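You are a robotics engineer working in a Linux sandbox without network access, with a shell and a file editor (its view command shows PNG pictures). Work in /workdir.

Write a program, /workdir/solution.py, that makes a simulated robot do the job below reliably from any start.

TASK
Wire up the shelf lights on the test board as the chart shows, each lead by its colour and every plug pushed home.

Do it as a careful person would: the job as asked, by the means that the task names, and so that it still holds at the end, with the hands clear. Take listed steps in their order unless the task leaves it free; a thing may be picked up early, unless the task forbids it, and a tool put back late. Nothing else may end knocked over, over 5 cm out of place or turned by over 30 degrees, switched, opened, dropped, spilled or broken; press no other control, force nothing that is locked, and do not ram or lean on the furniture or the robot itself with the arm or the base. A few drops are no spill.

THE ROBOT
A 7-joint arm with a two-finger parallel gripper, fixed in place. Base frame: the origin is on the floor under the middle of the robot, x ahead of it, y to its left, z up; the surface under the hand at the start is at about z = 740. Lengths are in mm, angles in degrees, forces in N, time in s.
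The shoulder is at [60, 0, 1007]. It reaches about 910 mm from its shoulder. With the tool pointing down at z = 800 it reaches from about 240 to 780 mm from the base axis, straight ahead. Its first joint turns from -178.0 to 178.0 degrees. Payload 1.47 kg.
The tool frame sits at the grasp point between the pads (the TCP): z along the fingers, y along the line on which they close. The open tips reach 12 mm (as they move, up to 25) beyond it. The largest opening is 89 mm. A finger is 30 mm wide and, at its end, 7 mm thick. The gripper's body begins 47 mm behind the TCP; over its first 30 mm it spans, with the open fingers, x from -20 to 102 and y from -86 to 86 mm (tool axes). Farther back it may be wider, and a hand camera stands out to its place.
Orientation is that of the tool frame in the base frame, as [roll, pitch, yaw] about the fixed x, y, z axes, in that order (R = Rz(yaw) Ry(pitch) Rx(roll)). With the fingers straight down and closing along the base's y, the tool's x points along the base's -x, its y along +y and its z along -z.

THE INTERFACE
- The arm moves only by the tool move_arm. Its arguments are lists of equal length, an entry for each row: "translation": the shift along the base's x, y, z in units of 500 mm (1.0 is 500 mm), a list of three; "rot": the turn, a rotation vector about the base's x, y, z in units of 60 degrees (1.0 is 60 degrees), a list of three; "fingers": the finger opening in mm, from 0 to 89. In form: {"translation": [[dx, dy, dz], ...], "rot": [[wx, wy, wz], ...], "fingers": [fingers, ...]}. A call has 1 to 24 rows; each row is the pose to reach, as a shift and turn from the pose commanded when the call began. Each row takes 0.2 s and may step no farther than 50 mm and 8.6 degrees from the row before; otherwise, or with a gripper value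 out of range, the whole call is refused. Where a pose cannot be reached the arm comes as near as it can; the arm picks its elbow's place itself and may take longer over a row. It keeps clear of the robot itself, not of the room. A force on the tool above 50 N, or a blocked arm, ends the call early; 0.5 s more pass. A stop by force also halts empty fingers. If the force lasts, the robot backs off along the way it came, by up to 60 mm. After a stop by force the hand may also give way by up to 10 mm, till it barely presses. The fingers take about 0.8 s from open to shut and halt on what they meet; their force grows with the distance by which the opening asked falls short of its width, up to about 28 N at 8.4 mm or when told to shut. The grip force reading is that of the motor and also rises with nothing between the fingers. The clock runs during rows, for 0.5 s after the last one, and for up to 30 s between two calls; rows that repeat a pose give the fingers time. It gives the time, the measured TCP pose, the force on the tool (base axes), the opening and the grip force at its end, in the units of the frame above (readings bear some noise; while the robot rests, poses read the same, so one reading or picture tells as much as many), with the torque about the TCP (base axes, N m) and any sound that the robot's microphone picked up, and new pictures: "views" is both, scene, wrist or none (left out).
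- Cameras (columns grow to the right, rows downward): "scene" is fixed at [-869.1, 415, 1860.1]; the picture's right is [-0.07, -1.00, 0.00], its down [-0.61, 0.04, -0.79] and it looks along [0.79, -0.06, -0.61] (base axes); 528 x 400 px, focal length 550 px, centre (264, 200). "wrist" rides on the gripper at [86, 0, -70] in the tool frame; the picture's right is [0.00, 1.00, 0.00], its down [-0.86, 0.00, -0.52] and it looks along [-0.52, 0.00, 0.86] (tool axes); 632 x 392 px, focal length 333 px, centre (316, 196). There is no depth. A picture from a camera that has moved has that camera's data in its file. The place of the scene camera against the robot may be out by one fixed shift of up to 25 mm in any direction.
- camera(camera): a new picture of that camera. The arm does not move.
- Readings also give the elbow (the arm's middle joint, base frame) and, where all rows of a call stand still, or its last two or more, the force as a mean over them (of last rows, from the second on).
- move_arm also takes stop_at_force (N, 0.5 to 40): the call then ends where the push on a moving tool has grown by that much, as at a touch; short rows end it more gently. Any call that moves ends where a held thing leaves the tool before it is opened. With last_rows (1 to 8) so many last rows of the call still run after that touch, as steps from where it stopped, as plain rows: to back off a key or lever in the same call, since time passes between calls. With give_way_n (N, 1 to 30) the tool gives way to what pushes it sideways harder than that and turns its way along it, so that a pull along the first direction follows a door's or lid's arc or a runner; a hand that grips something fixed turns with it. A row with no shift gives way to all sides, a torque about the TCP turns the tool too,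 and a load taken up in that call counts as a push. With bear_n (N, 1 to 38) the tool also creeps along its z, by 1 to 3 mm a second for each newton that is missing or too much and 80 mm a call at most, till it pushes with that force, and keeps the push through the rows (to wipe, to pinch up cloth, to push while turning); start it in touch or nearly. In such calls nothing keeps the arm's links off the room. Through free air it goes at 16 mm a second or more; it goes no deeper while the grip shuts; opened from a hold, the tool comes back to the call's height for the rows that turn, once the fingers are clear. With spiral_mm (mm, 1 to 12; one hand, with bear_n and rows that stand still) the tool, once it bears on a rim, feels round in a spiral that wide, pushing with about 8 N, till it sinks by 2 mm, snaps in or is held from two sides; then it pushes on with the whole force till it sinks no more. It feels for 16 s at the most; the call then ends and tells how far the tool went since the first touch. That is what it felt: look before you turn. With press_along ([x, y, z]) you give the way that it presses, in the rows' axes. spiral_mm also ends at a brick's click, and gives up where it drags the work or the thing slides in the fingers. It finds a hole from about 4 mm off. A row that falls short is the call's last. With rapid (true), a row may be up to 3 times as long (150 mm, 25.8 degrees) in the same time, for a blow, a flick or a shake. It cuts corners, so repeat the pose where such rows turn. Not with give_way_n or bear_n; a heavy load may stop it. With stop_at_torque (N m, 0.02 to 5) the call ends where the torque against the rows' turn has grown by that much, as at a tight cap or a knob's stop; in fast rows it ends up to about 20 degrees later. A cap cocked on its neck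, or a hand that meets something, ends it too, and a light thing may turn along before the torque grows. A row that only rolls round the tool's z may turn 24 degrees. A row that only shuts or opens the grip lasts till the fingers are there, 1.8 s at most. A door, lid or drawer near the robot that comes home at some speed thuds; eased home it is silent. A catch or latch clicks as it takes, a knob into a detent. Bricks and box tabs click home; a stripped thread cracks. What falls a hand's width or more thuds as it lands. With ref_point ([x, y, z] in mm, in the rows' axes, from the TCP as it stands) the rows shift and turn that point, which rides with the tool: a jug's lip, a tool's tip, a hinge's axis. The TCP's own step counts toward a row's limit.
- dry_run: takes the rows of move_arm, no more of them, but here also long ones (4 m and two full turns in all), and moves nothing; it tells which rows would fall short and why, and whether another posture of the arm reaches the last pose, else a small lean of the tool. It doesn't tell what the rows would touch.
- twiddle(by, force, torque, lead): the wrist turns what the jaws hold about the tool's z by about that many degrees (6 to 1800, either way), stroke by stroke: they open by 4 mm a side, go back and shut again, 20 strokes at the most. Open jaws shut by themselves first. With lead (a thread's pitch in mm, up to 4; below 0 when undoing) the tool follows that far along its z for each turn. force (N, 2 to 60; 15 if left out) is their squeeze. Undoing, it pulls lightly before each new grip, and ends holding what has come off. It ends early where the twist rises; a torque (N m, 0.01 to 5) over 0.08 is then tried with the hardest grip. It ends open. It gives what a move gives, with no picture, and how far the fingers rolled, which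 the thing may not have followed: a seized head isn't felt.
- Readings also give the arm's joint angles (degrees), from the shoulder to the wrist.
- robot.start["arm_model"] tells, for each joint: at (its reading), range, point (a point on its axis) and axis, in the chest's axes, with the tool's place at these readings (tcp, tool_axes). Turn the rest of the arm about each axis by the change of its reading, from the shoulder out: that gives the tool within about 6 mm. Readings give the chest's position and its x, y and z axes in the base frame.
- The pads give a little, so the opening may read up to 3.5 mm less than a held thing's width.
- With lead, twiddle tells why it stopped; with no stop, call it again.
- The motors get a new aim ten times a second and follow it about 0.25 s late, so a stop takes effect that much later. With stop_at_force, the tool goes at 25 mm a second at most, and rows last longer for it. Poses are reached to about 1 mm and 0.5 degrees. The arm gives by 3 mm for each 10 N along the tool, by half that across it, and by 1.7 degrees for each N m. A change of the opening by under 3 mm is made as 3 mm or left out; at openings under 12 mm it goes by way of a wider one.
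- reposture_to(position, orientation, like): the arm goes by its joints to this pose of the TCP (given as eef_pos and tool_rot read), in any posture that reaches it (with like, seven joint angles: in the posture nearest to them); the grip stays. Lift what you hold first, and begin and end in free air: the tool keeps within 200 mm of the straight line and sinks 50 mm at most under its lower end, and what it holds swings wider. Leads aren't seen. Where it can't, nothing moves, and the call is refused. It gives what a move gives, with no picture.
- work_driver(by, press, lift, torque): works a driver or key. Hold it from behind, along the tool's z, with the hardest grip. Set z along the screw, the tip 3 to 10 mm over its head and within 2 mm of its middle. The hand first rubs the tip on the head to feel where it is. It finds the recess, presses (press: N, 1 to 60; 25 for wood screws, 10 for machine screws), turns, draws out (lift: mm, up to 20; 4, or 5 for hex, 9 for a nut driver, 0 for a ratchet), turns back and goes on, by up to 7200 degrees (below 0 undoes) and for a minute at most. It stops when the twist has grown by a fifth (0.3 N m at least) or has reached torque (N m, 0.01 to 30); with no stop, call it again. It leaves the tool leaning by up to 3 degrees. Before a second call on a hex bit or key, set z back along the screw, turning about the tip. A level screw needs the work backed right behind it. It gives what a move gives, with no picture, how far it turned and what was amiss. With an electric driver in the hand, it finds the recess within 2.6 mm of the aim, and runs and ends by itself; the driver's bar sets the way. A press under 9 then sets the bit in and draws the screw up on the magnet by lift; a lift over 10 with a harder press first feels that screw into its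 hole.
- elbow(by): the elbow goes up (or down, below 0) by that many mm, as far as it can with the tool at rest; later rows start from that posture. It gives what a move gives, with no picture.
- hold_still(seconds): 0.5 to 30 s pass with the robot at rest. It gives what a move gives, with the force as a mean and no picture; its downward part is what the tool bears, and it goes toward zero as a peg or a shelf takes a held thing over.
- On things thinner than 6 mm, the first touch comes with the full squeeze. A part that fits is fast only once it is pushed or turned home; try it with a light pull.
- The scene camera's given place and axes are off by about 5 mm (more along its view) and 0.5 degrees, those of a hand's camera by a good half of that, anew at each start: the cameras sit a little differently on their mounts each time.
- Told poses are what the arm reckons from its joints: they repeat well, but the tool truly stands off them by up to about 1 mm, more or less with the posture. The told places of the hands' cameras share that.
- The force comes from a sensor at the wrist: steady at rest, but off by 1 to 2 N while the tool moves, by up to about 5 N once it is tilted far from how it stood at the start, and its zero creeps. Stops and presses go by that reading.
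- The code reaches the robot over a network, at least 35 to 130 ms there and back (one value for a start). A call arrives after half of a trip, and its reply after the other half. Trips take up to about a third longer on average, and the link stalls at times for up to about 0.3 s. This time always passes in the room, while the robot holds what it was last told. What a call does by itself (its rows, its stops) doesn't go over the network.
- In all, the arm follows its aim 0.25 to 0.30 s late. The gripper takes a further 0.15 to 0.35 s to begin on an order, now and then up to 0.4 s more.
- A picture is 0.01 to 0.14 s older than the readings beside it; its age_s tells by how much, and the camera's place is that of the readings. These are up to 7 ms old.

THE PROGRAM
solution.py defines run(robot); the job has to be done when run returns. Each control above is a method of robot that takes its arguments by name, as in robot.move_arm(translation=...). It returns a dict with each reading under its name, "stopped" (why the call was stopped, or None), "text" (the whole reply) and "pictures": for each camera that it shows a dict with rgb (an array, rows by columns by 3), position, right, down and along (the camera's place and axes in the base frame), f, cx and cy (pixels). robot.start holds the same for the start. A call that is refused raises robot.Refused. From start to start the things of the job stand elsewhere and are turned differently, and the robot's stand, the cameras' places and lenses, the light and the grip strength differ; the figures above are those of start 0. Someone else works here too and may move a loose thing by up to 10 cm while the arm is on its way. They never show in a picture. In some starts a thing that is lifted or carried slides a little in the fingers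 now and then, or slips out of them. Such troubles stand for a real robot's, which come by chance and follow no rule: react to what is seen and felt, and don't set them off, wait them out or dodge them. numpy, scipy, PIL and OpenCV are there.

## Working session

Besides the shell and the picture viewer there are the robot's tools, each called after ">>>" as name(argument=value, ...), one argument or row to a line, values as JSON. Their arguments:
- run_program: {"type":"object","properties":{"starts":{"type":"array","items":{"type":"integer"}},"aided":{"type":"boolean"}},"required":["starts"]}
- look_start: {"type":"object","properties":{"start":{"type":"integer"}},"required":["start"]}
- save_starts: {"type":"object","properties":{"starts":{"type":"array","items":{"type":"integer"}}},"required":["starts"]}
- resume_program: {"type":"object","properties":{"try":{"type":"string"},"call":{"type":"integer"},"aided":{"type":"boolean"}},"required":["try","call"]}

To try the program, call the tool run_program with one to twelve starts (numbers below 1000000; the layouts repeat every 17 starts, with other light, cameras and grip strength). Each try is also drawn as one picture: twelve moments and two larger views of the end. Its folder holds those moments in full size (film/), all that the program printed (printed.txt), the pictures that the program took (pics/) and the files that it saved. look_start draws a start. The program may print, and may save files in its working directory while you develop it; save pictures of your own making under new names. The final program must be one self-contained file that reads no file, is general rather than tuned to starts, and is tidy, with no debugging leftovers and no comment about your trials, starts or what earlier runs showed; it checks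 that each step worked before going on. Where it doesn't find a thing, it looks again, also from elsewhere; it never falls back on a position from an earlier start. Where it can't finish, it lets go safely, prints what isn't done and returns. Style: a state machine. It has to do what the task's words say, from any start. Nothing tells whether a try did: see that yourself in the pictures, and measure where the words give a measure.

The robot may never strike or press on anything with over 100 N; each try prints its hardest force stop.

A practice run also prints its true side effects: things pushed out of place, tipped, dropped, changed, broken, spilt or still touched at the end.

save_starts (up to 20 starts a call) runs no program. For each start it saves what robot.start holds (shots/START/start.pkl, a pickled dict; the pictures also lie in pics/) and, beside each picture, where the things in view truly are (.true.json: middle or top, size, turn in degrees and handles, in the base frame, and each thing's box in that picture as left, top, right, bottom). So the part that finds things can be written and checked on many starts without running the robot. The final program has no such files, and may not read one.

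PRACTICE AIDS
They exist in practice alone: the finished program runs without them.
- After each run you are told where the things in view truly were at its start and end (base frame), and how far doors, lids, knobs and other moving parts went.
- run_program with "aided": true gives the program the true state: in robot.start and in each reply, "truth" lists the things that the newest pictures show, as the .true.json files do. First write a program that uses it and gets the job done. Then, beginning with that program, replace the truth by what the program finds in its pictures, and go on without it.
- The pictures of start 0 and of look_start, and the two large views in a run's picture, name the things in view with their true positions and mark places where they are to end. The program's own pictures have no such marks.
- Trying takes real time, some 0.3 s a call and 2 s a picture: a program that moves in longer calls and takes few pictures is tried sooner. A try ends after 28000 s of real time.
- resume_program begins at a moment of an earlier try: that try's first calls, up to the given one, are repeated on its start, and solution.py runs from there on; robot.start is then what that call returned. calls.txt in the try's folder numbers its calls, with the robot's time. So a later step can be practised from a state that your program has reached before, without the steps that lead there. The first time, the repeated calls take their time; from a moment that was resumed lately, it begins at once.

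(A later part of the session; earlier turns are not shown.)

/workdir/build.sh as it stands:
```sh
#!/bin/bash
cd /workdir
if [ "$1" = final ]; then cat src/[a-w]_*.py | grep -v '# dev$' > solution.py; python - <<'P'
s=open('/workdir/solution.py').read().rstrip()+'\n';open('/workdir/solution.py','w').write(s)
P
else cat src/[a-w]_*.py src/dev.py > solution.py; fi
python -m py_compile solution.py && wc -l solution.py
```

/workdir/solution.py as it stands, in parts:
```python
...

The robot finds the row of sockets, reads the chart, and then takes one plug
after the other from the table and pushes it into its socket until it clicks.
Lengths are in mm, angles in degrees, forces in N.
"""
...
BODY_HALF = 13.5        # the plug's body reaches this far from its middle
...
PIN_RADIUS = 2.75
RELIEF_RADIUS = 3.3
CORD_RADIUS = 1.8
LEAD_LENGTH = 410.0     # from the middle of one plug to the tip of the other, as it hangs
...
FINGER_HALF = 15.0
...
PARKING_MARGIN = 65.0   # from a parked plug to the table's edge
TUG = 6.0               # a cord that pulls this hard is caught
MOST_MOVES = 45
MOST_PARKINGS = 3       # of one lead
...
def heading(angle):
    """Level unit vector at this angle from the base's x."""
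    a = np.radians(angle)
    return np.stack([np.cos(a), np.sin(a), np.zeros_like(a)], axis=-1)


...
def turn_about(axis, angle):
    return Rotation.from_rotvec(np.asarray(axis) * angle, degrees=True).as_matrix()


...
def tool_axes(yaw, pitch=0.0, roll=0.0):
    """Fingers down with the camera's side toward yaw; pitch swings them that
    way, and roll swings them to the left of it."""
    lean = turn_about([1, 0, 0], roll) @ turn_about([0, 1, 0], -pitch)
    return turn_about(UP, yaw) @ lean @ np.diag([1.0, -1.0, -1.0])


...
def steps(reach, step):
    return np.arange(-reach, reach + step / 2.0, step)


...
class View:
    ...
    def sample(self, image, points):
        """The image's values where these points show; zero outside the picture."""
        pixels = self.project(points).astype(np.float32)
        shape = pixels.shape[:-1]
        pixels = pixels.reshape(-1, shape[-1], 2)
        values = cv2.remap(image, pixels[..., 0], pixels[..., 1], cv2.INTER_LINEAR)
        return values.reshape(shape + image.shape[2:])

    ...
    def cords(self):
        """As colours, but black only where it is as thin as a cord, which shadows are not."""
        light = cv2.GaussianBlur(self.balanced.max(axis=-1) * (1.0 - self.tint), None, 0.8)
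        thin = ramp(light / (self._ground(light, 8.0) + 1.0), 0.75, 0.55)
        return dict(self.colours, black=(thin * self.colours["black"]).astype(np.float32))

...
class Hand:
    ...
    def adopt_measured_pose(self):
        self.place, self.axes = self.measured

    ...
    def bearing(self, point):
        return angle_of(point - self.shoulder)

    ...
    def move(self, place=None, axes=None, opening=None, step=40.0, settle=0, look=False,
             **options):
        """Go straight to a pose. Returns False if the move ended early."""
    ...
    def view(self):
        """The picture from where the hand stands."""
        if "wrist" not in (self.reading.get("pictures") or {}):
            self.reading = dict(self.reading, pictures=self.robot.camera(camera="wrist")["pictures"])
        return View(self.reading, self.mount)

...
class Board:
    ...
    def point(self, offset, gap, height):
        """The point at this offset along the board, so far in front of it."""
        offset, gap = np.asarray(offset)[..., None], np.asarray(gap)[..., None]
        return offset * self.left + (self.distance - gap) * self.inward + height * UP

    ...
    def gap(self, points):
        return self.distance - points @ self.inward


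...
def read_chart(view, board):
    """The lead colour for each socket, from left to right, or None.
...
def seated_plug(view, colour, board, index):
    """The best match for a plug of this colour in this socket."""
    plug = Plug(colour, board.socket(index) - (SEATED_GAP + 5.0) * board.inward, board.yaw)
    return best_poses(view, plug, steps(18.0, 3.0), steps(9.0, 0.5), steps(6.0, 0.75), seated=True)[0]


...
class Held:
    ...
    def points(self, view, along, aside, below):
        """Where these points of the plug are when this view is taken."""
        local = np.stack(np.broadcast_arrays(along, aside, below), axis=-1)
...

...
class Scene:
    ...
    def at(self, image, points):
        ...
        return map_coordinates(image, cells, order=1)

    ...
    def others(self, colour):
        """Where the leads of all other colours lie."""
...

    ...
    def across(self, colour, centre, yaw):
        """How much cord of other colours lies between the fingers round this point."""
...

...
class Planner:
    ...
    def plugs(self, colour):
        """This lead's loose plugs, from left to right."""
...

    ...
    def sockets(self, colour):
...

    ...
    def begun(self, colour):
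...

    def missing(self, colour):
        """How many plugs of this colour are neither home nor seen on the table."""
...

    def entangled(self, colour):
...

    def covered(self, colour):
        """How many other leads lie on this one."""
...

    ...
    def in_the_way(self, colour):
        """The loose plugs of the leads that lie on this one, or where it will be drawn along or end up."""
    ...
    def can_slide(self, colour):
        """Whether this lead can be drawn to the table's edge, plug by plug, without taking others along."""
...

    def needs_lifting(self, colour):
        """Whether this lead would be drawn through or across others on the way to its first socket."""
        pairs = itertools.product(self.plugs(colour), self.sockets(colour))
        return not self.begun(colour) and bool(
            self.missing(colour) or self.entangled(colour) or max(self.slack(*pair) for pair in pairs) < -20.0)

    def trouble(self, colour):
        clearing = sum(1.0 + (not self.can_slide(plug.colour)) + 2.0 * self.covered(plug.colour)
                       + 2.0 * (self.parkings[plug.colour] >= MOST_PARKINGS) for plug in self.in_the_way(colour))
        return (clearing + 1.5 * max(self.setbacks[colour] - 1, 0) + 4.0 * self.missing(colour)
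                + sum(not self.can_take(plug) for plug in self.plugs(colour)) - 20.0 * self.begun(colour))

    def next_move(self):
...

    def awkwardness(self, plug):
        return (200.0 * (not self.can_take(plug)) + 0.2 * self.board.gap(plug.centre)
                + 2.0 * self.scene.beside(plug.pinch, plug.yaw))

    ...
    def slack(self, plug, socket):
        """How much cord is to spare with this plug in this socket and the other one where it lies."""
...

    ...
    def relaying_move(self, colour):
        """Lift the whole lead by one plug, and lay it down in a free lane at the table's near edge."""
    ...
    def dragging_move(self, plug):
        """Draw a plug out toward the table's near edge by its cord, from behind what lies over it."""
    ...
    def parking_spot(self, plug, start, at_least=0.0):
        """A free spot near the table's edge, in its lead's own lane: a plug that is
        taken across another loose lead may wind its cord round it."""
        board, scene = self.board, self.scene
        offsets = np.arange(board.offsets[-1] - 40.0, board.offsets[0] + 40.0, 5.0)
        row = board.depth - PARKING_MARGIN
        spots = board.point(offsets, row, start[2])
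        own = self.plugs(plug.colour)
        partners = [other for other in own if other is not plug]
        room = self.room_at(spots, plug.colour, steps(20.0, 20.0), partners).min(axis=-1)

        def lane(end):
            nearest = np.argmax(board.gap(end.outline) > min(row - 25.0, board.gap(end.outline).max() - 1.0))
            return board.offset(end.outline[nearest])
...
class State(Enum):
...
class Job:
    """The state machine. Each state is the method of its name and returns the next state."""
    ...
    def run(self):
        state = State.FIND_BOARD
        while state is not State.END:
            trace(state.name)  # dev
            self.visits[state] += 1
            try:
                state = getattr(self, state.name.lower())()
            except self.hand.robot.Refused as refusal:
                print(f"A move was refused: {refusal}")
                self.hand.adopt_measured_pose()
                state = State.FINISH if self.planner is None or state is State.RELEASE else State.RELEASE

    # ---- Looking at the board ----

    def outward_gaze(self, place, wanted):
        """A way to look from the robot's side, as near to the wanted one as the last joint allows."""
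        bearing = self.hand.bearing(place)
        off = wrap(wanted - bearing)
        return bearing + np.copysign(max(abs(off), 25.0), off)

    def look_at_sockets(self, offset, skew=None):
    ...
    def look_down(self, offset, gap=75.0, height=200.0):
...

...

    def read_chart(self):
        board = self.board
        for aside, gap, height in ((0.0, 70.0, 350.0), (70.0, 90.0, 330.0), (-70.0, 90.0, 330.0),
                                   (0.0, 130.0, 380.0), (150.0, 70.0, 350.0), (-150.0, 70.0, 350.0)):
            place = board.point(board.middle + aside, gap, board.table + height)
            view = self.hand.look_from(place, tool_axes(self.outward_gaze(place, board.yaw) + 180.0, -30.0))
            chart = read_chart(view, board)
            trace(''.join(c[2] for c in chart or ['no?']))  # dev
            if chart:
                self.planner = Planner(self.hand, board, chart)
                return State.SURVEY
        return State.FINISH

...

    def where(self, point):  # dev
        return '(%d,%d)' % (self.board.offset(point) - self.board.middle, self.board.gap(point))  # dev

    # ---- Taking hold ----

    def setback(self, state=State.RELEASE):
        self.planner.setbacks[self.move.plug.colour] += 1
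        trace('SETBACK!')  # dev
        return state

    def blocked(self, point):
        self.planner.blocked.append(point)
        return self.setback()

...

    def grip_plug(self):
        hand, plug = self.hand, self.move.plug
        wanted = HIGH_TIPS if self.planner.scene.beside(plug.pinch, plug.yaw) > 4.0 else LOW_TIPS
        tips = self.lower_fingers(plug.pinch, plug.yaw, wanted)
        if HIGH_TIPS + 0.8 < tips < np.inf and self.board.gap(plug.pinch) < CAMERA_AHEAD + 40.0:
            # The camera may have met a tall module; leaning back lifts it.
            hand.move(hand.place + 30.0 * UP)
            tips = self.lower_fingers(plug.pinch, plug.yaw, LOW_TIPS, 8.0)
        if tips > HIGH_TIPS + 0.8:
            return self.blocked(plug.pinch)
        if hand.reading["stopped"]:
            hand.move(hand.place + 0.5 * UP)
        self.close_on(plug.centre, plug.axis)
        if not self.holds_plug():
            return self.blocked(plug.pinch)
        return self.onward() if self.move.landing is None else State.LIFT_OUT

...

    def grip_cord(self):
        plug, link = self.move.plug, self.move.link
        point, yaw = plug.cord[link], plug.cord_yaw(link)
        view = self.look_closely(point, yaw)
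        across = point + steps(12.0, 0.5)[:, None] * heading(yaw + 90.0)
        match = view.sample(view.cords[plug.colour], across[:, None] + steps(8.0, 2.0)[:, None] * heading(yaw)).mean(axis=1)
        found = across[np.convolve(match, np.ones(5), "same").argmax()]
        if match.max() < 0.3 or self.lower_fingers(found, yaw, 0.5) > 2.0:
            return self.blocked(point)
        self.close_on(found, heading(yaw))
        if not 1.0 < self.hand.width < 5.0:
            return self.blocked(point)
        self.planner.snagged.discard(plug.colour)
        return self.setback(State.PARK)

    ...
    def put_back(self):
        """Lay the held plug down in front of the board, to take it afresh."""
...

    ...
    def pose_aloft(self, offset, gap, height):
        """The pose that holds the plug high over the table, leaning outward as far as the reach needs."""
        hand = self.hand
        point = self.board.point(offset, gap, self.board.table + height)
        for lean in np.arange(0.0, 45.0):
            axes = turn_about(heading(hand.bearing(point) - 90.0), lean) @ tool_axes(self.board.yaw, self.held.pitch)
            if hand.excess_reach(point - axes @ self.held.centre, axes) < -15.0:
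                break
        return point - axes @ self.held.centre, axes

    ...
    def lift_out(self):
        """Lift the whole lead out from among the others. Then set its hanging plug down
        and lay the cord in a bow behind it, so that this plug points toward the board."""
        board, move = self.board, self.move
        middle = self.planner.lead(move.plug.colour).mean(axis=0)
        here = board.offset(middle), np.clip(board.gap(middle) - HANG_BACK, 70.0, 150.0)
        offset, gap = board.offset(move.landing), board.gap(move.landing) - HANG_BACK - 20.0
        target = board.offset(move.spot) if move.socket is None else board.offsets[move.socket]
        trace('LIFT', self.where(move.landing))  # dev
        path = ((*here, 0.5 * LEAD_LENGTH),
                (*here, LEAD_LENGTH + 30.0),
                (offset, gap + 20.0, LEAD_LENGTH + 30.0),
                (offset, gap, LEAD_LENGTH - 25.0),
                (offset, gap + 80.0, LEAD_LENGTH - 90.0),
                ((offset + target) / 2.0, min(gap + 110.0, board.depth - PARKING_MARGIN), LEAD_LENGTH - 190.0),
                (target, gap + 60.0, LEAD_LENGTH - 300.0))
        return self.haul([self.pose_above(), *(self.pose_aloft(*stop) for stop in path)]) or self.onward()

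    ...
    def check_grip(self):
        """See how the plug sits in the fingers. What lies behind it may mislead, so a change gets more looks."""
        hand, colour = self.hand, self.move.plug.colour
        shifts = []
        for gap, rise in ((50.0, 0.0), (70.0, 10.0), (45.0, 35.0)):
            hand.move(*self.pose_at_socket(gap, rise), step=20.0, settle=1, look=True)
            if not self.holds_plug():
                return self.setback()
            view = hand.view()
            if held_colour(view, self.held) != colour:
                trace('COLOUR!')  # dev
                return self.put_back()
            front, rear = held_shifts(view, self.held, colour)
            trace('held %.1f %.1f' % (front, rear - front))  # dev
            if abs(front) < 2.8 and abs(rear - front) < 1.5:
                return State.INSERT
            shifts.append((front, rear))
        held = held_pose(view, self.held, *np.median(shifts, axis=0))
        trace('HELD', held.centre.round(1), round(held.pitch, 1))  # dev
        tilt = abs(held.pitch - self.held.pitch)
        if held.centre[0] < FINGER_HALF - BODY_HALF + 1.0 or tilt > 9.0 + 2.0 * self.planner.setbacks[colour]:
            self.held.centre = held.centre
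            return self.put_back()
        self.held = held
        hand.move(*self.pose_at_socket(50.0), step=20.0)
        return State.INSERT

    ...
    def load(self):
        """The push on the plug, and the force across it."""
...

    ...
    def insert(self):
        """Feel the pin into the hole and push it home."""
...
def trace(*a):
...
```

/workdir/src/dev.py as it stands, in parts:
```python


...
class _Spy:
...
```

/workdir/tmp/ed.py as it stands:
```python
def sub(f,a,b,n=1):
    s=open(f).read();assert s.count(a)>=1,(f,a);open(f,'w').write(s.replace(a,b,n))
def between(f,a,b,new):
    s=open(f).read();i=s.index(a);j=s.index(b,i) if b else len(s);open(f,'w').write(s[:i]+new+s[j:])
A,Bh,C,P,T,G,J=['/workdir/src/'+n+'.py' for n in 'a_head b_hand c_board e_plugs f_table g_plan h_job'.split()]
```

View /workdir/tmp/a.png

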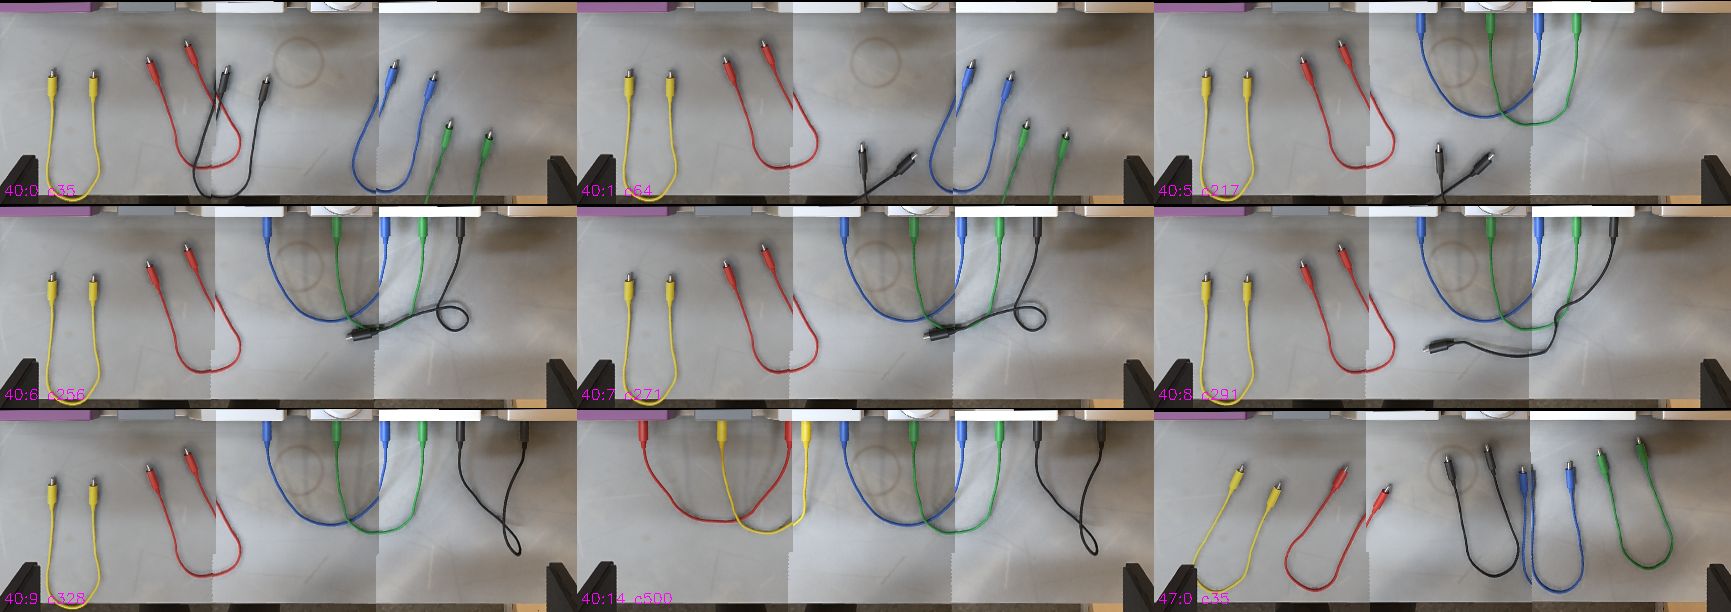

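```bash
cd /workdir; cat src/c_board.py src/d_chart.py src/e_plugs.py
```

```text
# --------------------------------------------------------------------------
# Finding the sockets
# --------------------------------------------------------------------------

@dataclass
class Board:
    """The row of sockets. Its yaw is the way in which plugs go in."""
    yaw: float
    distance: float         # of the modules' faces from the base's origin
    height: float           # of the sockets
    offsets: np.ndarray     # of the sockets to the left, from left to right
    depth: float = 250.0    # of the table in front of the faces

    @property
    def inward(self):
        return heading(self.yaw)

    @property
    def left(self):
        return heading(self.yaw + 90.0)

    @property
    def table(self):
        return self.height - SOCKET_HEIGHT

    @property
    def middle(self):
        return (self.offsets[0] + self.offsets[-1]) / 2.0

    @property
    def half_width(self):
        return (self.offsets[0] - self.offsets[-1]) / 2.0

    def point(self, offset, gap, height):
        """The point at this offset along the board, so far in front of it."""
        offset, gap = np.asarray(offset)[..., None], np.asarray(gap)[..., None]
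        return offset * self.left + (self.distance - gap) * self.inward + height * UP

    def socket(self, index):
        return self.point(self.offsets[index], 0.0, self.height)

    def offset(self, points):
        return points @ self.left

    def gap(self, points):
        return self.distance - points @ self.inward


def brassiness(rgb):
    red, green, blue = np.moveaxis(rgb, -1, 0)
    too_green = np.maximum(0.0, green - 0.9 * red)
    return (np.minimum(red, 1.35 * green) - blue - 2.0 * too_green) / (red + green + blue + 20.0)


def dark_spots(view):
    """Pixels that are darker than their surroundings, at several scales."""
    shade = np.log(view.rgb[..., 0] + 12.0)
    spots = np.zeros(shade.shape, bool)
    for scale in (1.0, 2.0, 3.5):
        dip = cv2.GaussianBlur(shade, None, 2 * scale) - cv2.GaussianBlur(shade, None, scale)
        size = 2 * int(scale + 1) + 1
        spots |= (dip >= cv2.dilate(dip, np.ones((size, size), np.uint8))) & (dip > 0.07)
    return np.argwhere(spots)[:, ::-1].astype(float)


def centre_of_hole(view, point, yaw):
    """The pixel in the middle of the dark hole near this point of a face."""
    across, upward = np.meshgrid(*[np.arange(-5.0, 5.1, 0.25)] * 2)
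    radius = np.hypot(across, upward)
    patch = across[..., None] * heading(yaw + 90.0) + upward[..., None] * UP
    for _ in range(6):
        red = view.sample(view.rgb, point + patch)[..., 0]
        hole, ring = red[radius < 1.5].mean(), np.median(red[abs(radius - 5.0) < 0.4])
        weight = ramp((ring - red) / max(ring - hole, 1.0), 0.25, 0.75) * ramp(radius, 5.0, 4.0)
        point = point + np.tensordot(weight, patch, 2) / (weight.sum() + 1e-6)
    return view.project(point)


def find_rings(view, height, yaws):
    """Pixels of brass rings round a dark hole, on upright faces at one of these yaws."""
    points = view.on_level(dark_spots(view), height)
    points = points[np.linalg.norm(points - view.place, axis=1) < 600.0]
    if not len(points):
        return []
    around = np.radians(np.arange(0.0, 360.0, 22.5))
    scores = []
    for yaw in yaws:
        circle = np.outer(np.cos(around), heading(yaw + 90.0)) + np.outer(np.sin(around), UP)
        hole, ring, face = (view.sample(view.rgb, points[:, None] + radius * circle)
                            for radius in (1.2, 5.2, 9.5))
        brass = np.sort(brassiness(ring), axis=1)[:, 3]
        edge = np.sort(brassiness(ring) - brassiness(face), axis=1)[:, 4]
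        dark = 1.0 - hole[..., 0].mean(axis=1) / (np.sort(ring[..., 0], axis=1)[:, 2] + 1.0)
        facing = unit(points - view.place) @ heading(yaw) > 0.12
        scores.append(facing * np.min([brass / 0.12, edge / 0.06, dark / 0.3], axis=0))
    scores = np.array(scores)
    chosen = []
    for index in np.argsort(-scores.max(axis=0)):
        if scores[:, index].max() < 1.0:
            break
        if all(np.linalg.norm(points[index] - points[other]) > 10.0 for other in chosen):
            chosen.append(index)
    return [centre_of_hole(view, points[i], yaws[scores[:, i].argmax()]) for i in chosen]


def group_offsets(offsets):
    """Indices of offsets that lie close together, from left to right."""
    order = np.argsort(-offsets)
    return np.split(order, np.flatnonzero(np.diff(offsets[order]) < -18.0) + 1)


def rough_board(sightings, height):
    """The straight row that holds the most rings, and its sightings by socket."""
    points = np.array([view.on_level(pixel, height) for view, pixel in sightings])
    best = np.zeros(len(points), bool)
    for first, second in itertools.combinations(points, 2):
        if np.linalg.norm(first - second) > 40.0:
            near = abs((points - first) @ np.cross(unit(second - first), UP)) < 7.0
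            best = near if near.sum() > best.sum() else best
    if best.sum() < 3:
        return None, []
    points, sightings = points[best], list(itertools.compress(sightings, best))
    middle = points.mean(axis=0)
    inward = np.cross(np.linalg.svd(points - middle)[2][0], UP)
    yaw = angle_of(inward * np.sign(inward @ middle))
    offsets = points @ heading(yaw + 90.0)
    groups = group_offsets(offsets)
    board = Board(yaw, middle @ heading(yaw), height,
                  np.array([np.median(offsets[group]) for group in groups]))
    return board, [[sightings[i] for i in group] for group in groups]


def adjust_board(board, sightings):
    """Fit the row of sockets, at its known height, and the camera's mount to all sightings.
    Returns the board, the mount and the typical error in pixels."""
    views = {view for group in sightings for view, _ in group}

    def errors(values):
        for view in views:
            view.set_mount(values[:6])
        trial = Board(*values[6:8], board.height, values[8:])
        seen = [view.project(trial.socket(index)) - pixel
                for index, group in enumerate(sightings) for view, pixel in group]
        return np.concatenate(seen + [values[:3] / 4.0, values[3:6] / 0.6])

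    fit = least_squares(errors, np.r_[np.zeros(6), board.yaw, board.distance, board.offsets],
                        loss="soft_l1", f_scale=0.7)
    return Board(*fit.x[6:8], board.height, fit.x[8:]), fit.x[:6], np.median(abs(errors(fit.x)))


def table_depth(board, views):
    """How far the table's near edge lies in front of the modules."""
    gaps = np.arange(200.0, 400.0)
    grid = board.point(*np.meshgrid(np.arange(board.offsets[-1], board.offsets[0], 5.0), gaps), board.table)
    jumps = []
    for view in views:
        shade = np.log(view.sample(view.rgb, grid) + 8.0)
        shade[view.sample(view.clear, grid) < 0.99] = np.nan
        jumps.append(np.linalg.norm(shade[6:] - shade[:-6], axis=-1))
    edges = np.sum(np.nan_to_num(np.hstack(jumps)) > 0.3, axis=1)
    return float(gaps[3 + np.convolve(edges, np.ones(5), "same").argmax()])


# --------------------------------------------------------------------------
# Reading the chart
# --------------------------------------------------------------------------

def strongest_peaks(image, count, apart):
    """(column, row, value) of the highest peaks that lie this far apart."""
    image, peaks = image.copy(), []
    for _ in range(count):
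        _, value, _, (column, row) = cv2.minMaxLoc(image)
        peaks.append((column, row, value))
        cv2.circle(image, (column, row), apart, 0.0, -1)
    return np.array(peaks)


def read_chart(view, board):
    """The lead colour for each socket, from left to right, or None.

    The chart draws the modules to scale, with a thick plug mark at each socket."""
    rows, columns = np.indices(view.clear.shape)
    gap = board.gap(view.on_level(np.dstack([columns, rows]), board.table + 150.0))
    behind = ((gap < -70.0) & (gap > -450.0)) * view.clear

    def marks(match):
        return cv2.GaussianBlur((match * behind).astype(np.float32), None, 3.5)

    found = {colour: strongest_peaks(marks(view.colours[colour]), 2, 12)
             for colour in COLOURS if colour != "black"}
    pixels = np.vstack(list(found.values()))[:, :2]
    middle = pixels.mean(axis=0)
    along, across = np.linalg.svd(pixels - middle)[2]
    if np.abs((pixels - middle) @ across).max() > 6.0:
        return None
    light = view.balanced.max(axis=-1)
    paper = cv2.dilate(cv2.GaussianBlur(light, None, 2.0), np.ones((41, 41), np.uint8))
    on_row = abs((np.dstack([columns, rows]) - middle) @ across) < 3.0
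    ink = ramp(light / paper, 0.5, 0.35) * view.colours["black"]
    found["black"] = strongest_peaks(marks(ink) * on_row, 2, 12)
    peaks = np.vstack([found[colour] for colour in COLOURS])
    if peaks[:, 2].min() < 0.4:
        return None
    order = np.argsort(-view.on_level(peaks[:, :2], board.table + 150.0) @ board.left)
    drawn, real = (peaks[order, :2] - middle) @ along, board.offsets - board.middle
    terms = np.column_stack([drawn, np.ones(len(drawn)), drawn * real])
    misfit = terms @ np.linalg.lstsq(terms, real, rcond=None)[0] - real
    return [COLOURS[index // 2] for index in order] if np.abs(misfit).max() < 15.0 else None


# --------------------------------------------------------------------------
# Finding the plugs
# --------------------------------------------------------------------------

@dataclass
class Plug:
    """A plug as seen: its middle, and the way its pin points."""
    colour: str
    centre: np.ndarray
    yaw: float
    score: float = 0.0
    cord: np.ndarray = None     # points along its cord, from the tail on

    @property
    def axis(self):
        return heading(self.yaw)

    @property
    def tail(self):
        return self.centre - PLUG_HALF * self.axis

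    @property
    def pinch(self):
        return self.centre - PINCH_BACK * self.axis

    @property
    def outline(self):
        """Points along the plug and its cord."""
        return np.vstack([self.centre - steps(PLUG_HALF, 6.0)[:-1, None] * self.axis, self.cord])

    def cord_yaw(self, link):
        """The way of its cord at this link, toward the plug."""
        return angle_of(self.cord[link - 2] - self.cord[link + 2])


def plug_scores(view, colour, centres, axes, seated=False):
    """How well the outline of a plug at each of these poses shows, up to 1."""
    sight = unit(centres - view.place)
    aside = unit(np.cross(sight, axes))
    slant = np.sum(sight * axes, axis=-1, keepdims=True)
    skew = abs(slant) / np.sqrt(1.0 - slant ** 2)
    shade = view.darkness if colour == "black" else view.colours[colour]

    def values(image, alongs, asides):
        spots = [centres + a * axes + b * aside for a in alongs for b in asides]
        return view.sample(image, np.stack(spots, axis=-2))

    def edge(inside, outside):
        contrast = np.tanh(2.0 * (values(shade, *inside) - values(shade, *outside)))
        return (contrast * values(view.clear, *outside)).mean(axis=-1)

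    def sides(alongs, inner, outer):
        return [edge((alongs, [way * inner]), (alongs, [way * outer])) for way in (-1.0, 1.0)]

    def end(along, asides, way):
        step = way * (1.4 + 0.8 * skew)
        return edge(([along - step], asides), ([along + step], asides))

    body = (-10.0, -5.0, 0.0) if seated else (-10.0, -5.0, 0.0, 5.0, 10.0)
    root = BODY_HALF + skew * np.where(slant < 0.0, -PIN_RADIUS, PLUG_RADIUS)
    flanks = sides(body, 4.6, 7.6)
    neck = np.mean(sides([-18.0 - 4.0 * skew - k for k in (0.0, 2.5, 5.0)], 1.0, 5.0), axis=0)
    ends = [end(-BODY_HALF - 3.3 * skew, (-5.0, 5.0), -1.0)]
    if not seated:
        ends += [end(root, (-1.0, 0.0, 1.0), 1.0), end(BODY_HALF + 4.0 * skew, (-4.5, 4.5), 1.0)]
    fill = values(view.colours[colour], body, (-4.0, -2.0, 2.0, 4.0)).mean(axis=-1)
    if colour != "black" or seated:
        return np.mean(flanks + ends + [neck], axis=0) * ramp(fill, 0.1, 0.5)

    # A shadow is as dark as a black body, so the bright pin has to show as well.
    pin = [root + k for k in (2.0, 3.5, 5.0)]
    glint = np.min([values(shade, pin, [b]) for b in (-1.2, 0.0, 1.2)], axis=0)
    shine = np.min([np.tanh(2.0 * (values(shade, pin, [b]) - glint)).mean(axis=-1)
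                    for b in (-4.2, 4.2)], axis=0)
    tint = values(view.tint, body, (-7.0, -3.0, 3.0, 7.0)).mean(axis=-1)
    outline = np.mean([np.max(flanks, axis=0), np.mean(flanks, axis=0), neck, shine] + ends, axis=0)
    return outline * ramp(np.min(ends, axis=0), -0.8, 0.8) * ramp(fill, 0.1, 0.4) * ramp(tint, 0.4, 0.15)


def best_poses(view, plug, turns, shifts, sides, count=1, seated=False):
    """The plugs that match best among these turns and shifts of a given one."""
    turn, shift, side = (a.ravel() for a in np.meshgrid(turns, shifts, sides))
    yaws = plug.yaw + turn
    centres = plug.centre + shift[:, None] * heading(yaws) + side[:, None] * heading(yaws + 90.0)
    scores = plug_scores(view, plug.colour, centres, heading(yaws), seated)
    return [Plug(plug.colour, centres[best], wrap(yaws[best]), float(scores[best]))
            for best in np.argsort(-scores)[:count]]


def find_plugs(view, colour, board):
    """The plugs of this colour that lie on the table, the likeliest first."""
    offsets = np.arange(board.offsets[-1] - 180.0, board.offsets[0] + 180.0, 1.5)
    grid = board.point(*np.meshgrid(offsets, np.arange(0.0, board.depth - 5.0, 1.5)),
                       board.table + PLUG_RADIUS)
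    thick = cv2.GaussianBlur(view.sample(view.colours[colour], grid), None, 2.7)
    plugs = []
    for column, row, value in strongest_peaks(thick, 16 if colour == "black" else 6, 8):
        if value < 0.45:
            break
        seed = Plug(colour, grid[int(row), int(column)], 0.0)
        for rough in best_poses(view, seed, steps(176.0, 8.0), steps(9.0, 1.5), steps(7.5, 1.5), 4):
            if rough.score > 0.25:
                plugs += best_poses(view, rough, steps(6.0, 1.5), steps(1.6, 0.4), steps(1.2, 0.4))
    return distinct([plug for plug in plugs if plug.score > PLUG_MATCH
                     and board.gap(plug.centre) < board.depth - 5.0])


def seated_plug(view, colour, board, index):
    """The best match for a plug of this colour in this socket."""
    plug = Plug(colour, board.socket(index) - (SEATED_GAP + 5.0) * board.inward, board.yaw)
    return best_poses(view, plug, steps(18.0, 3.0), steps(9.0, 0.5), steps(6.0, 0.75), seated=True)[0]


def distinct(plugs):
    """The plugs without second sightings of the same one, the likeliest first."""
    def same(plug, other):
        apart = plug.centre - other.centre
        return abs(apart @ other.axis) < 30.0 and abs(apart @ np.cross(UP, other.axis)) < 9.0

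    kept = []
    for plug in sorted(plugs, key=lambda plug: -plug.score):
        if not any(same(plug, other) for other in kept):
            kept.append(plug)
    return kept


@dataclass
class Held:
    """How a plug or cord sits in the fingers."""
    centre: np.ndarray      # in the tool's axes
    pitch: float            # of the tool, when the plug is level

    def points(self, view, along, aside, below):
        """Where these points of the plug are when this view is taken."""
        local = np.stack(np.broadcast_arrays(along, aside, below), axis=-1)
        return view.tcp + (self.centre + local @ turn_about([0, 1, 0], self.pitch)) @ view.tool.T

    def ends(self, view, shift=0.0):
        """Points on the outline of the body's front end and of its rear end."""
        aside = np.array([-4.9, -4.3, 4.3, 4.9])
        rim = np.sqrt(PLUG_RADIUS ** 2 - aside ** 2)
        return np.array([self.points(view, shift + BODY_HALF, aside, rim),
                         self.points(view, shift - BODY_HALF - 0.2, aside, -rim)])


def held_colour(view, held):
    """The colour of the plug in the fingers."""
    body = view.sample(view.balanced, held.points(view, steps(3.0, 1.5)[:, None] + 7.0, steps(3.0, 1.5), -5.0))
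    shade = np.median(body, axis=(0, 1))
    return COLOURS[np.linalg.norm(shade / (shade.max() + 10.0) - SHADED_COLOURS, axis=1).argmin()]


def held_shifts(view, held, colour):
    """How far ahead of their expected places the front and the rear end of the held plug show.
    The front stands out by its hue; the rear lies in the fingers' shade and is dark."""
    shade = np.array(SHADED_COLOURS[COLOURS.index(colour)])
    shifts = steps(11.0, 0.1)
    image = cv2.GaussianBlur(np.sqrt(view.balanced), None, 0.6).astype(np.float32)
    values = view.sample(image, np.array([held.ends(view, shift) for shift in shifts]))
    front, rear = -values.mean(axis=-1).transpose(1, 0, 2)
    if colour != "black":
        front = values[:, 0] @ (unit(shade - shade.mean()) - 0.04)
        front = np.minimum(front, front.min() + 0.7 * np.ptp(front))
    inside = np.column_stack([front.mean(axis=-1), -rear.mean(axis=-1)])
    shifts = shifts[8:-8]
    return shifts[((inside[:-16] - inside[16:]) * np.exp(-(shifts[:, None] / 12.0) ** 2)).argmax(axis=0)]


def held_pose(view, held, front, rear):
    """How the plug sits in the fingers if its ends show with these shifts.
    One that lay on a cord is tilted and sits higher."""
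    seen = view.project(np.array([held.ends(view, front)[0], held.ends(view, rear)[1]]))

    def changed(change):
        ahead, down, tilt = change
        raised = BODY_HALF * abs(np.sin(np.radians(tilt)))
        return Held(held.centre + [ahead, 0.0, down - raised], held.pitch + tilt)

    def misfit(change):
        rows = (view.project(changed(change).ends(view)) - seen)[..., 1].mean(axis=-1)
        return np.r_[rows / 0.7, change / [2.5, 1.0, 5.0]]

    return changed(least_squares(misfit, [0.0, 0.0, 2.0 * (front - rear)]).x)
```

```bash
cd /workdir && cat > tmp/e1.py <<'E'
import sys;sys.path.insert(0,'/workdir/tmp')
from ed import *
sub(G,'''        offsets = np.arange(board.offsets[-1] - 40.0, board.offsets[0] + 40.0, 5.0)
        row =''','''        offsets = board.middle + steps(board.half_width + 10.0, 5.0)
        row =''')
sub(J,'''        tilt = abs(held.pitch - self.held.pitch)
        if held.centre[0] < FINGER_HALF - BODY_HALF + 1.0 or tilt > 9.0 + 2.0 * self.planner.setbacks[colour]:
            self.held.centre = held.centre
''','''        leeway = 2.0 * self.planner.setbacks[colour]
        sticks_out = held.centre[0] > FINGER_HALF - BODY_HALF + 1.0
        level_enough = -9.0 - leeway < held.pitch - self.held.pitch < min(13.0 + leeway, 18.0)
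        looks_agree = np.ptp(shifts, axis=0).max() < 3.0 + leeway
        if not (sticks_out and level_enough and looks_agree):
            self.held.centre = held.centre
''')
sub(J,'''                print(f"A move was refused: {refusal}")
                self.hand.adopt_measured_pose()
                state = State.FINISH if self.planner is None or state is State.RELEASE else State.RELEASE
''','''                print(f"A move was refused: {refusal}")
                state = self.after_refusal(state)

    def after_refusal(self, state):
        """The state to go on with if the robot has refused a move in this one."""
        self.hand.adopt_measured_pose()
        if self.planner is None or state is State.RELEASE or self.visits[State.SURVEY] > MOST_MOVES:
            return State.FINISH
        if state in (State.LIFT_OUT, State.CARRY, State.CHECK_GRIP):
            return self.put_back()
        return State.RELEASE
''')
E
python tmp/e1.py && ./build.sh final && awk 'length>110{print FILENAME": "NR": "length}' solution.py | wc -l; awk 'length>120{print NR": "length}' solution.py; python -m pyflakes solution.py 2>&1 | head; python - <<'E'
import re,ast
s=open('/workdir/solution.py').read()
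t=ast.parse(s)
names=set()
for n in ast.walk(t):
    if isinstance(n,(ast.FunctionDef,ast.ClassDef)): names.add(n.name)
    if isinstance(n,ast.Assign):
        for x in n.targets:
            if isinstance(x,ast.Name) and x.id.isupper(): names.add(x.id)
            if isinstance(x,ast.Attribute): names.add(x.attr)
print([n for n in names if len(re.findall(r'\b'+n+r'\b',s))<2])
E
grep -h -A1 'felt' runs/01[0-4]_*/trace.txt | grep '# \[' | awk '{print $(NF-1)}' | sort | uniq -c | sort -rn | head -12
```

```text
1790 solution.py
16
1537: 124
python3.13: No module named pyflakes
['carry', 'lift_out', 'check_grip', 'unplug', 'finish', 'park', 'release', 'feel_table', 'RELIEF_RADIUS', 'find_board', 'grip_cord', 'find_sockets', 'grip_plug', 'approach', 'insert', 'shove', 'survey']
     38 ]
      5 2.930e+02]
      1 2.960e+02]
      1 2.950e+02]
```

```bash
cd /workdir && python - <<'E'
import sys,os,pickle,numpy as np
from collections import Counter
c=Counter()
for r in sorted(os.listdir('runs')):
    p=f'runs/{r}/board.pkl'
    if r>='010' and os.path.exists(p):
        b,m=pickle.load(open(p,'rb')); c[b['depth']]+=1
print(sorted(c.items()))
E
awk 'length>110{print NR": "$0}' solution.py
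```

```text
[(292.0, 3), (293.0, 18), (294.0, 13), (295.0, 8), (296.0, 3)]
729:     body = view.sample(view.balanced, held.points(view, steps(3.0, 1.5)[:, None] + 7.0, steps(3.0, 1.5), -5.0))
813:         return self.CELL * np.minimum(cv2.distanceTransform((~taken).astype(np.uint8), cv2.DIST_L2, 5), 1000.0)
831:         cost[abs(self.board.gap(self.points) - self.board.depth / 2.0) > self.board.depth / 2.0 - 45.0] = np.inf
1051:             self.missing(colour) or self.entangled(colour) or max(self.slack(*pair) for pair in pairs) < -20.0)
1055:                        + 2.0 * (self.parkings[plug.colour] >= MOST_PARKINGS) for plug in self.in_the_way(colour))
1118:         best = (0.3 * np.hypot(aside - 115.0, gaps - 135.0) - np.minimum(room, 45.0) + 100.0 * useless).argmin()
1129:             if not self.begun(colour) and (move := self.relaying_move(plug.colour) or self.dragging_move(plug)):
1175:         room = scene.room(scene.others(colour), [*plugs, *(plug for plug in scene.plugs if plug.colour != colour)])
1389:             plugs.append(seated_plug(self.look_down(board.offsets[index] + aside, 85.0, 160.0), colour, board, index))
1397:         """Make sure that the plugs which have clicked are still home, and look for any that is stuck half way."""
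1448:                 views.append(self.look_down(board.middle + way * aside, 110.0 + 8.0 * (self.visits[State.SURVEY] % 4)))
1537:         match = view.sample(view.cords[plug.colour], across[:, None] + steps(8.0, 2.0)[:, None] * heading(yaw)).mean(axis=1)
1571:         if not (hand.move(start, stop_at_force=TUG) and hand.move(np.r_[place[:2], height], axes, stop_at_force=TUG)):
1615:             axes = turn_about(heading(hand.bearing(point) - 90.0), lean) @ tool_axes(self.board.yaw, self.held.pitch)
1650:                 ((offset + target) / 2.0, min(gap + 110.0, board.depth - PARKING_MARGIN), LEAD_LENGTH - 190.0),
1659:         """See how the plug sits in the fingers. What lies behind it may mislead, so a change gets more looks."""
```

```bash
cd /workdir && cat > tmp/e1.py <<'E'
import sys;sys.path.insert(0,'/workdir/tmp')
from ed import *
sub(A,'RELIEF_RADIUS = 3.3\n','')
sub(A,'''The robot finds the row of sockets, reads the chart, and then takes one plug
after the other from the table and pushes it into its socket until it clicks.
Lengths''','''The robot finds the row of sockets and reads the chart. Then, time after time,
it looks over the table and either moves a lead out of the way, or takes a plug
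and pushes it into its socket until it clicks. It ends when every plug has
clicked and is seen to be home. The state machine is the class Job.

Lengths''')
sub(P,'''    body = view.sample(view.balanced, held.points(view, steps(3.0, 1.5)[:, None] + 7.0, steps(3.0, 1.5), -5.0))
    shade = np.median(body, axis=(0, 1))
''','''    body = held.points(view, steps(3.0, 1.5)[:, None] + 7.0, steps(3.0, 1.5), -5.0)
    shade = np.median(view.sample(view.balanced, body), axis=(0, 1))
''')
sub(T,'''        return self.CELL * np.minimum(cv2.distanceTransform((~taken).astype(np.uint8), cv2.DIST_L2, 5), 1000.0)
''','''        cells = cv2.distanceTransform((~taken).astype(np.uint8), cv2.DIST_L2, 5)
        return self.CELL * np.minimum(cells, 1000.0)
''')
sub(T,'''        cost[abs(self.board.gap(self.points) - self.board.depth / 2.0) > self.board.depth / 2.0 - 45.0] = np.inf
''','''        gaps = self.board.gap(self.points)
        cost[(gaps < 45.0) | (gaps > self.board.depth - 45.0)] = np.inf
''')
sub(G,'''        pairs = itertools.product(self.plugs(colour), self.sockets(colour))
        return not self.begun(colour) and bool(
            self.missing(colour) or self.entangled(colour) or max(self.slack(*pair) for pair in pairs) < -20.0)
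''','''        if self.begun(colour):
            return False
        pairs = itertools.product(self.plugs(colour), self.sockets(colour))
        return (self.missing(colour) > 0 or self.entangled(colour)
                or max(self.slack(*pair) for pair in pairs) < -20.0)
''')
sub(G,'''    def trouble(self, colour):
        clearing = sum(1.0 + (not self.can_slide(plug.colour)) + 2.0 * self.covered(plug.colour)
                       + 2.0 * (self.parkings[plug.colour] >= MOST_PARKINGS) for plug in self.in_the_way(colour))
''','''    def trouble(self, colour):
        """About how many extra moves it takes to plug this lead in next."""
        clearing = sum(1.0 + (not self.can_slide(plug.colour)) + 2.0 * self.covered(plug.colour)
                       + 2.0 * (self.parkings[plug.colour] >= MOST_PARKINGS)
                       for plug in self.in_the_way(colour))
''')
sub(G,'''        best = (0.3 * np.hypot(aside - 115.0, gaps - 135.0) - np.minimum(room, 45.0) + 100.0 * useless).argmin()
''','''        cost = 0.3 * np.hypot(aside - 115.0, gaps - 135.0) - np.minimum(room, 45.0) + 100.0 * useless
        best = cost.argmin()
''')
sub(G,'''            if not self.begun(colour) and (move := self.relaying_move(plug.colour) or self.dragging_move(plug)):
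                return move
''','''            if self.begun(colour):
                continue
            if move := self.relaying_move(plug.colour) or self.dragging_move(plug):
                return move
''')
sub(G,'''        room = scene.room(scene.others(colour), [*plugs, *(plug for plug in scene.plugs if plug.colour != colour)])
''','''        others = [plug for plug in scene.plugs if plug.colour != colour]
        room = scene.room(scene.others(colour), [*plugs, *others])
''')
sub(G,'''    def awkwardness(self, plug):
''','''    def awkwardness(self, plug):
        """How hard it is to pick this plug up."""
''')
sub(J,'''            plugs.append(seated_plug(self.look_down(board.offsets[index] + aside, 85.0, 160.0), colour, board, index))
''','''            view = self.look_down(board.offsets[index] + aside, 85.0, 160.0)
            plugs.append(seated_plug(view, colour, board, index))
''')
sub(J,'''"""Make sure that the plugs which have clicked are still home, and look for any that is stuck half way."""''',
'''"""Make sure that the plugs which have clicked are still home, and find any that is stuck half way."""''')
sub(J,'''                views.append(self.look_down(board.middle + way * aside, 110.0 + 8.0 * (self.visits[State.SURVEY] % 4)))
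''','''                gap = 110.0 + 8.0 * (self.visits[State.SURVEY] % 4)
                views.append(self.look_down(board.middle + way * aside, gap))
''')
sub(J,'''        match = view.sample(view.cords[plug.colour], across[:, None] + steps(8.0, 2.0)[:, None] * heading(yaw)).mean(axis=1)
''','''        patch = across[:, None] + steps(8.0, 2.0)[:, None] * heading(yaw)
        match = view.sample(view.cords[plug.colour], patch).mean(axis=1)
''')
sub(J,'''        if not (hand.move(start, stop_at_force=TUG) and hand.move(np.r_[place[:2], height], axes, stop_at_force=TUG)):
''','''        if not (hand.move(start, stop_at_force=TUG)
                and hand.move(np.r_[place[:2], height], axes, stop_at_force=TUG)):
''')
sub(J,'''        for lean in np.arange(0.0, 45.0):
            axes = turn_about(heading(hand.bearing(point) - 90.0), lean) @ tool_axes(self.board.yaw, self.held.pitch)
''','''        upright = tool_axes(self.board.yaw, self.held.pitch)
        for lean in np.arange(0.0, 45.0):
            axes = turn_about(heading(hand.bearing(point) - 90.0), lean) @ upright
''')
sub(J,'''        trace('LIFT', self.where(move.landing))  # dev
''','''        rear = min(gap + 110.0, board.depth - PARKING_MARGIN)
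        trace('LIFT', self.where(move.landing))  # dev
''')
sub(J,'min(gap + 110.0, board.depth - PARKING_MARGIN), LEAD_LENGTH - 190.0','rear, LEAD_LENGTH - 190.0')
sub(J,'''"""See how the plug sits in the fingers. What lies behind it may mislead, so a change gets more looks."""''',
'''"""See how the plug sits in the fingers. The background may mislead, so a change gets more looks."""''')
sub(J,'''    def read_chart(self):
        board = self.board
''','''    def read_chart(self):
        """Look at the chart behind the board, from other places if need be."""
        board = self.board
''')
sub(J,'''    def setback(self, state=State.RELEASE):
''','''    def setback(self, state=State.RELEASE):
        """Count a failed step against the lead in hand."""
''')
sub(J,'''    def blocked(self, point):
''','''    def blocked(self, point):
        """Note that the fingers could not take hold at this point."""
''')
sub(J,'''    def grip_plug(self):
''','''    def grip_plug(self):
        """Take the plug by its body; the opening tells whether that worked."""
''')
sub(J,'''    def grip_cord(self):
''','''    def grip_cord(self):
        """Pinch the cord of a plug that the fingers can't get at."""
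''')
sub(J,'''
    def where(self, point):  # dev
''','''    def where(self, point):  # dev
''')
E
python tmp/e1.py && ./build.sh final && awk 'length>110{print NR": "$0}' solution.py; grep -n 'trace\|_pickle\|# dev\|open(' solution.py; python - <<'E'
import re
s=open('/workdir/solution.py').read()
print([s[:m.start()].count('\n') for m in re.finditer(r'\n\n\n+ ',s)], [s[:m.start()].count('\n') for m in re.finditer(r'\n\n\n\n',s)])
E
./build.sh dev; cp solution.py tmp/v8_dev.py
```

```text
1813 solution.py
[] []
1869 solution.py
```

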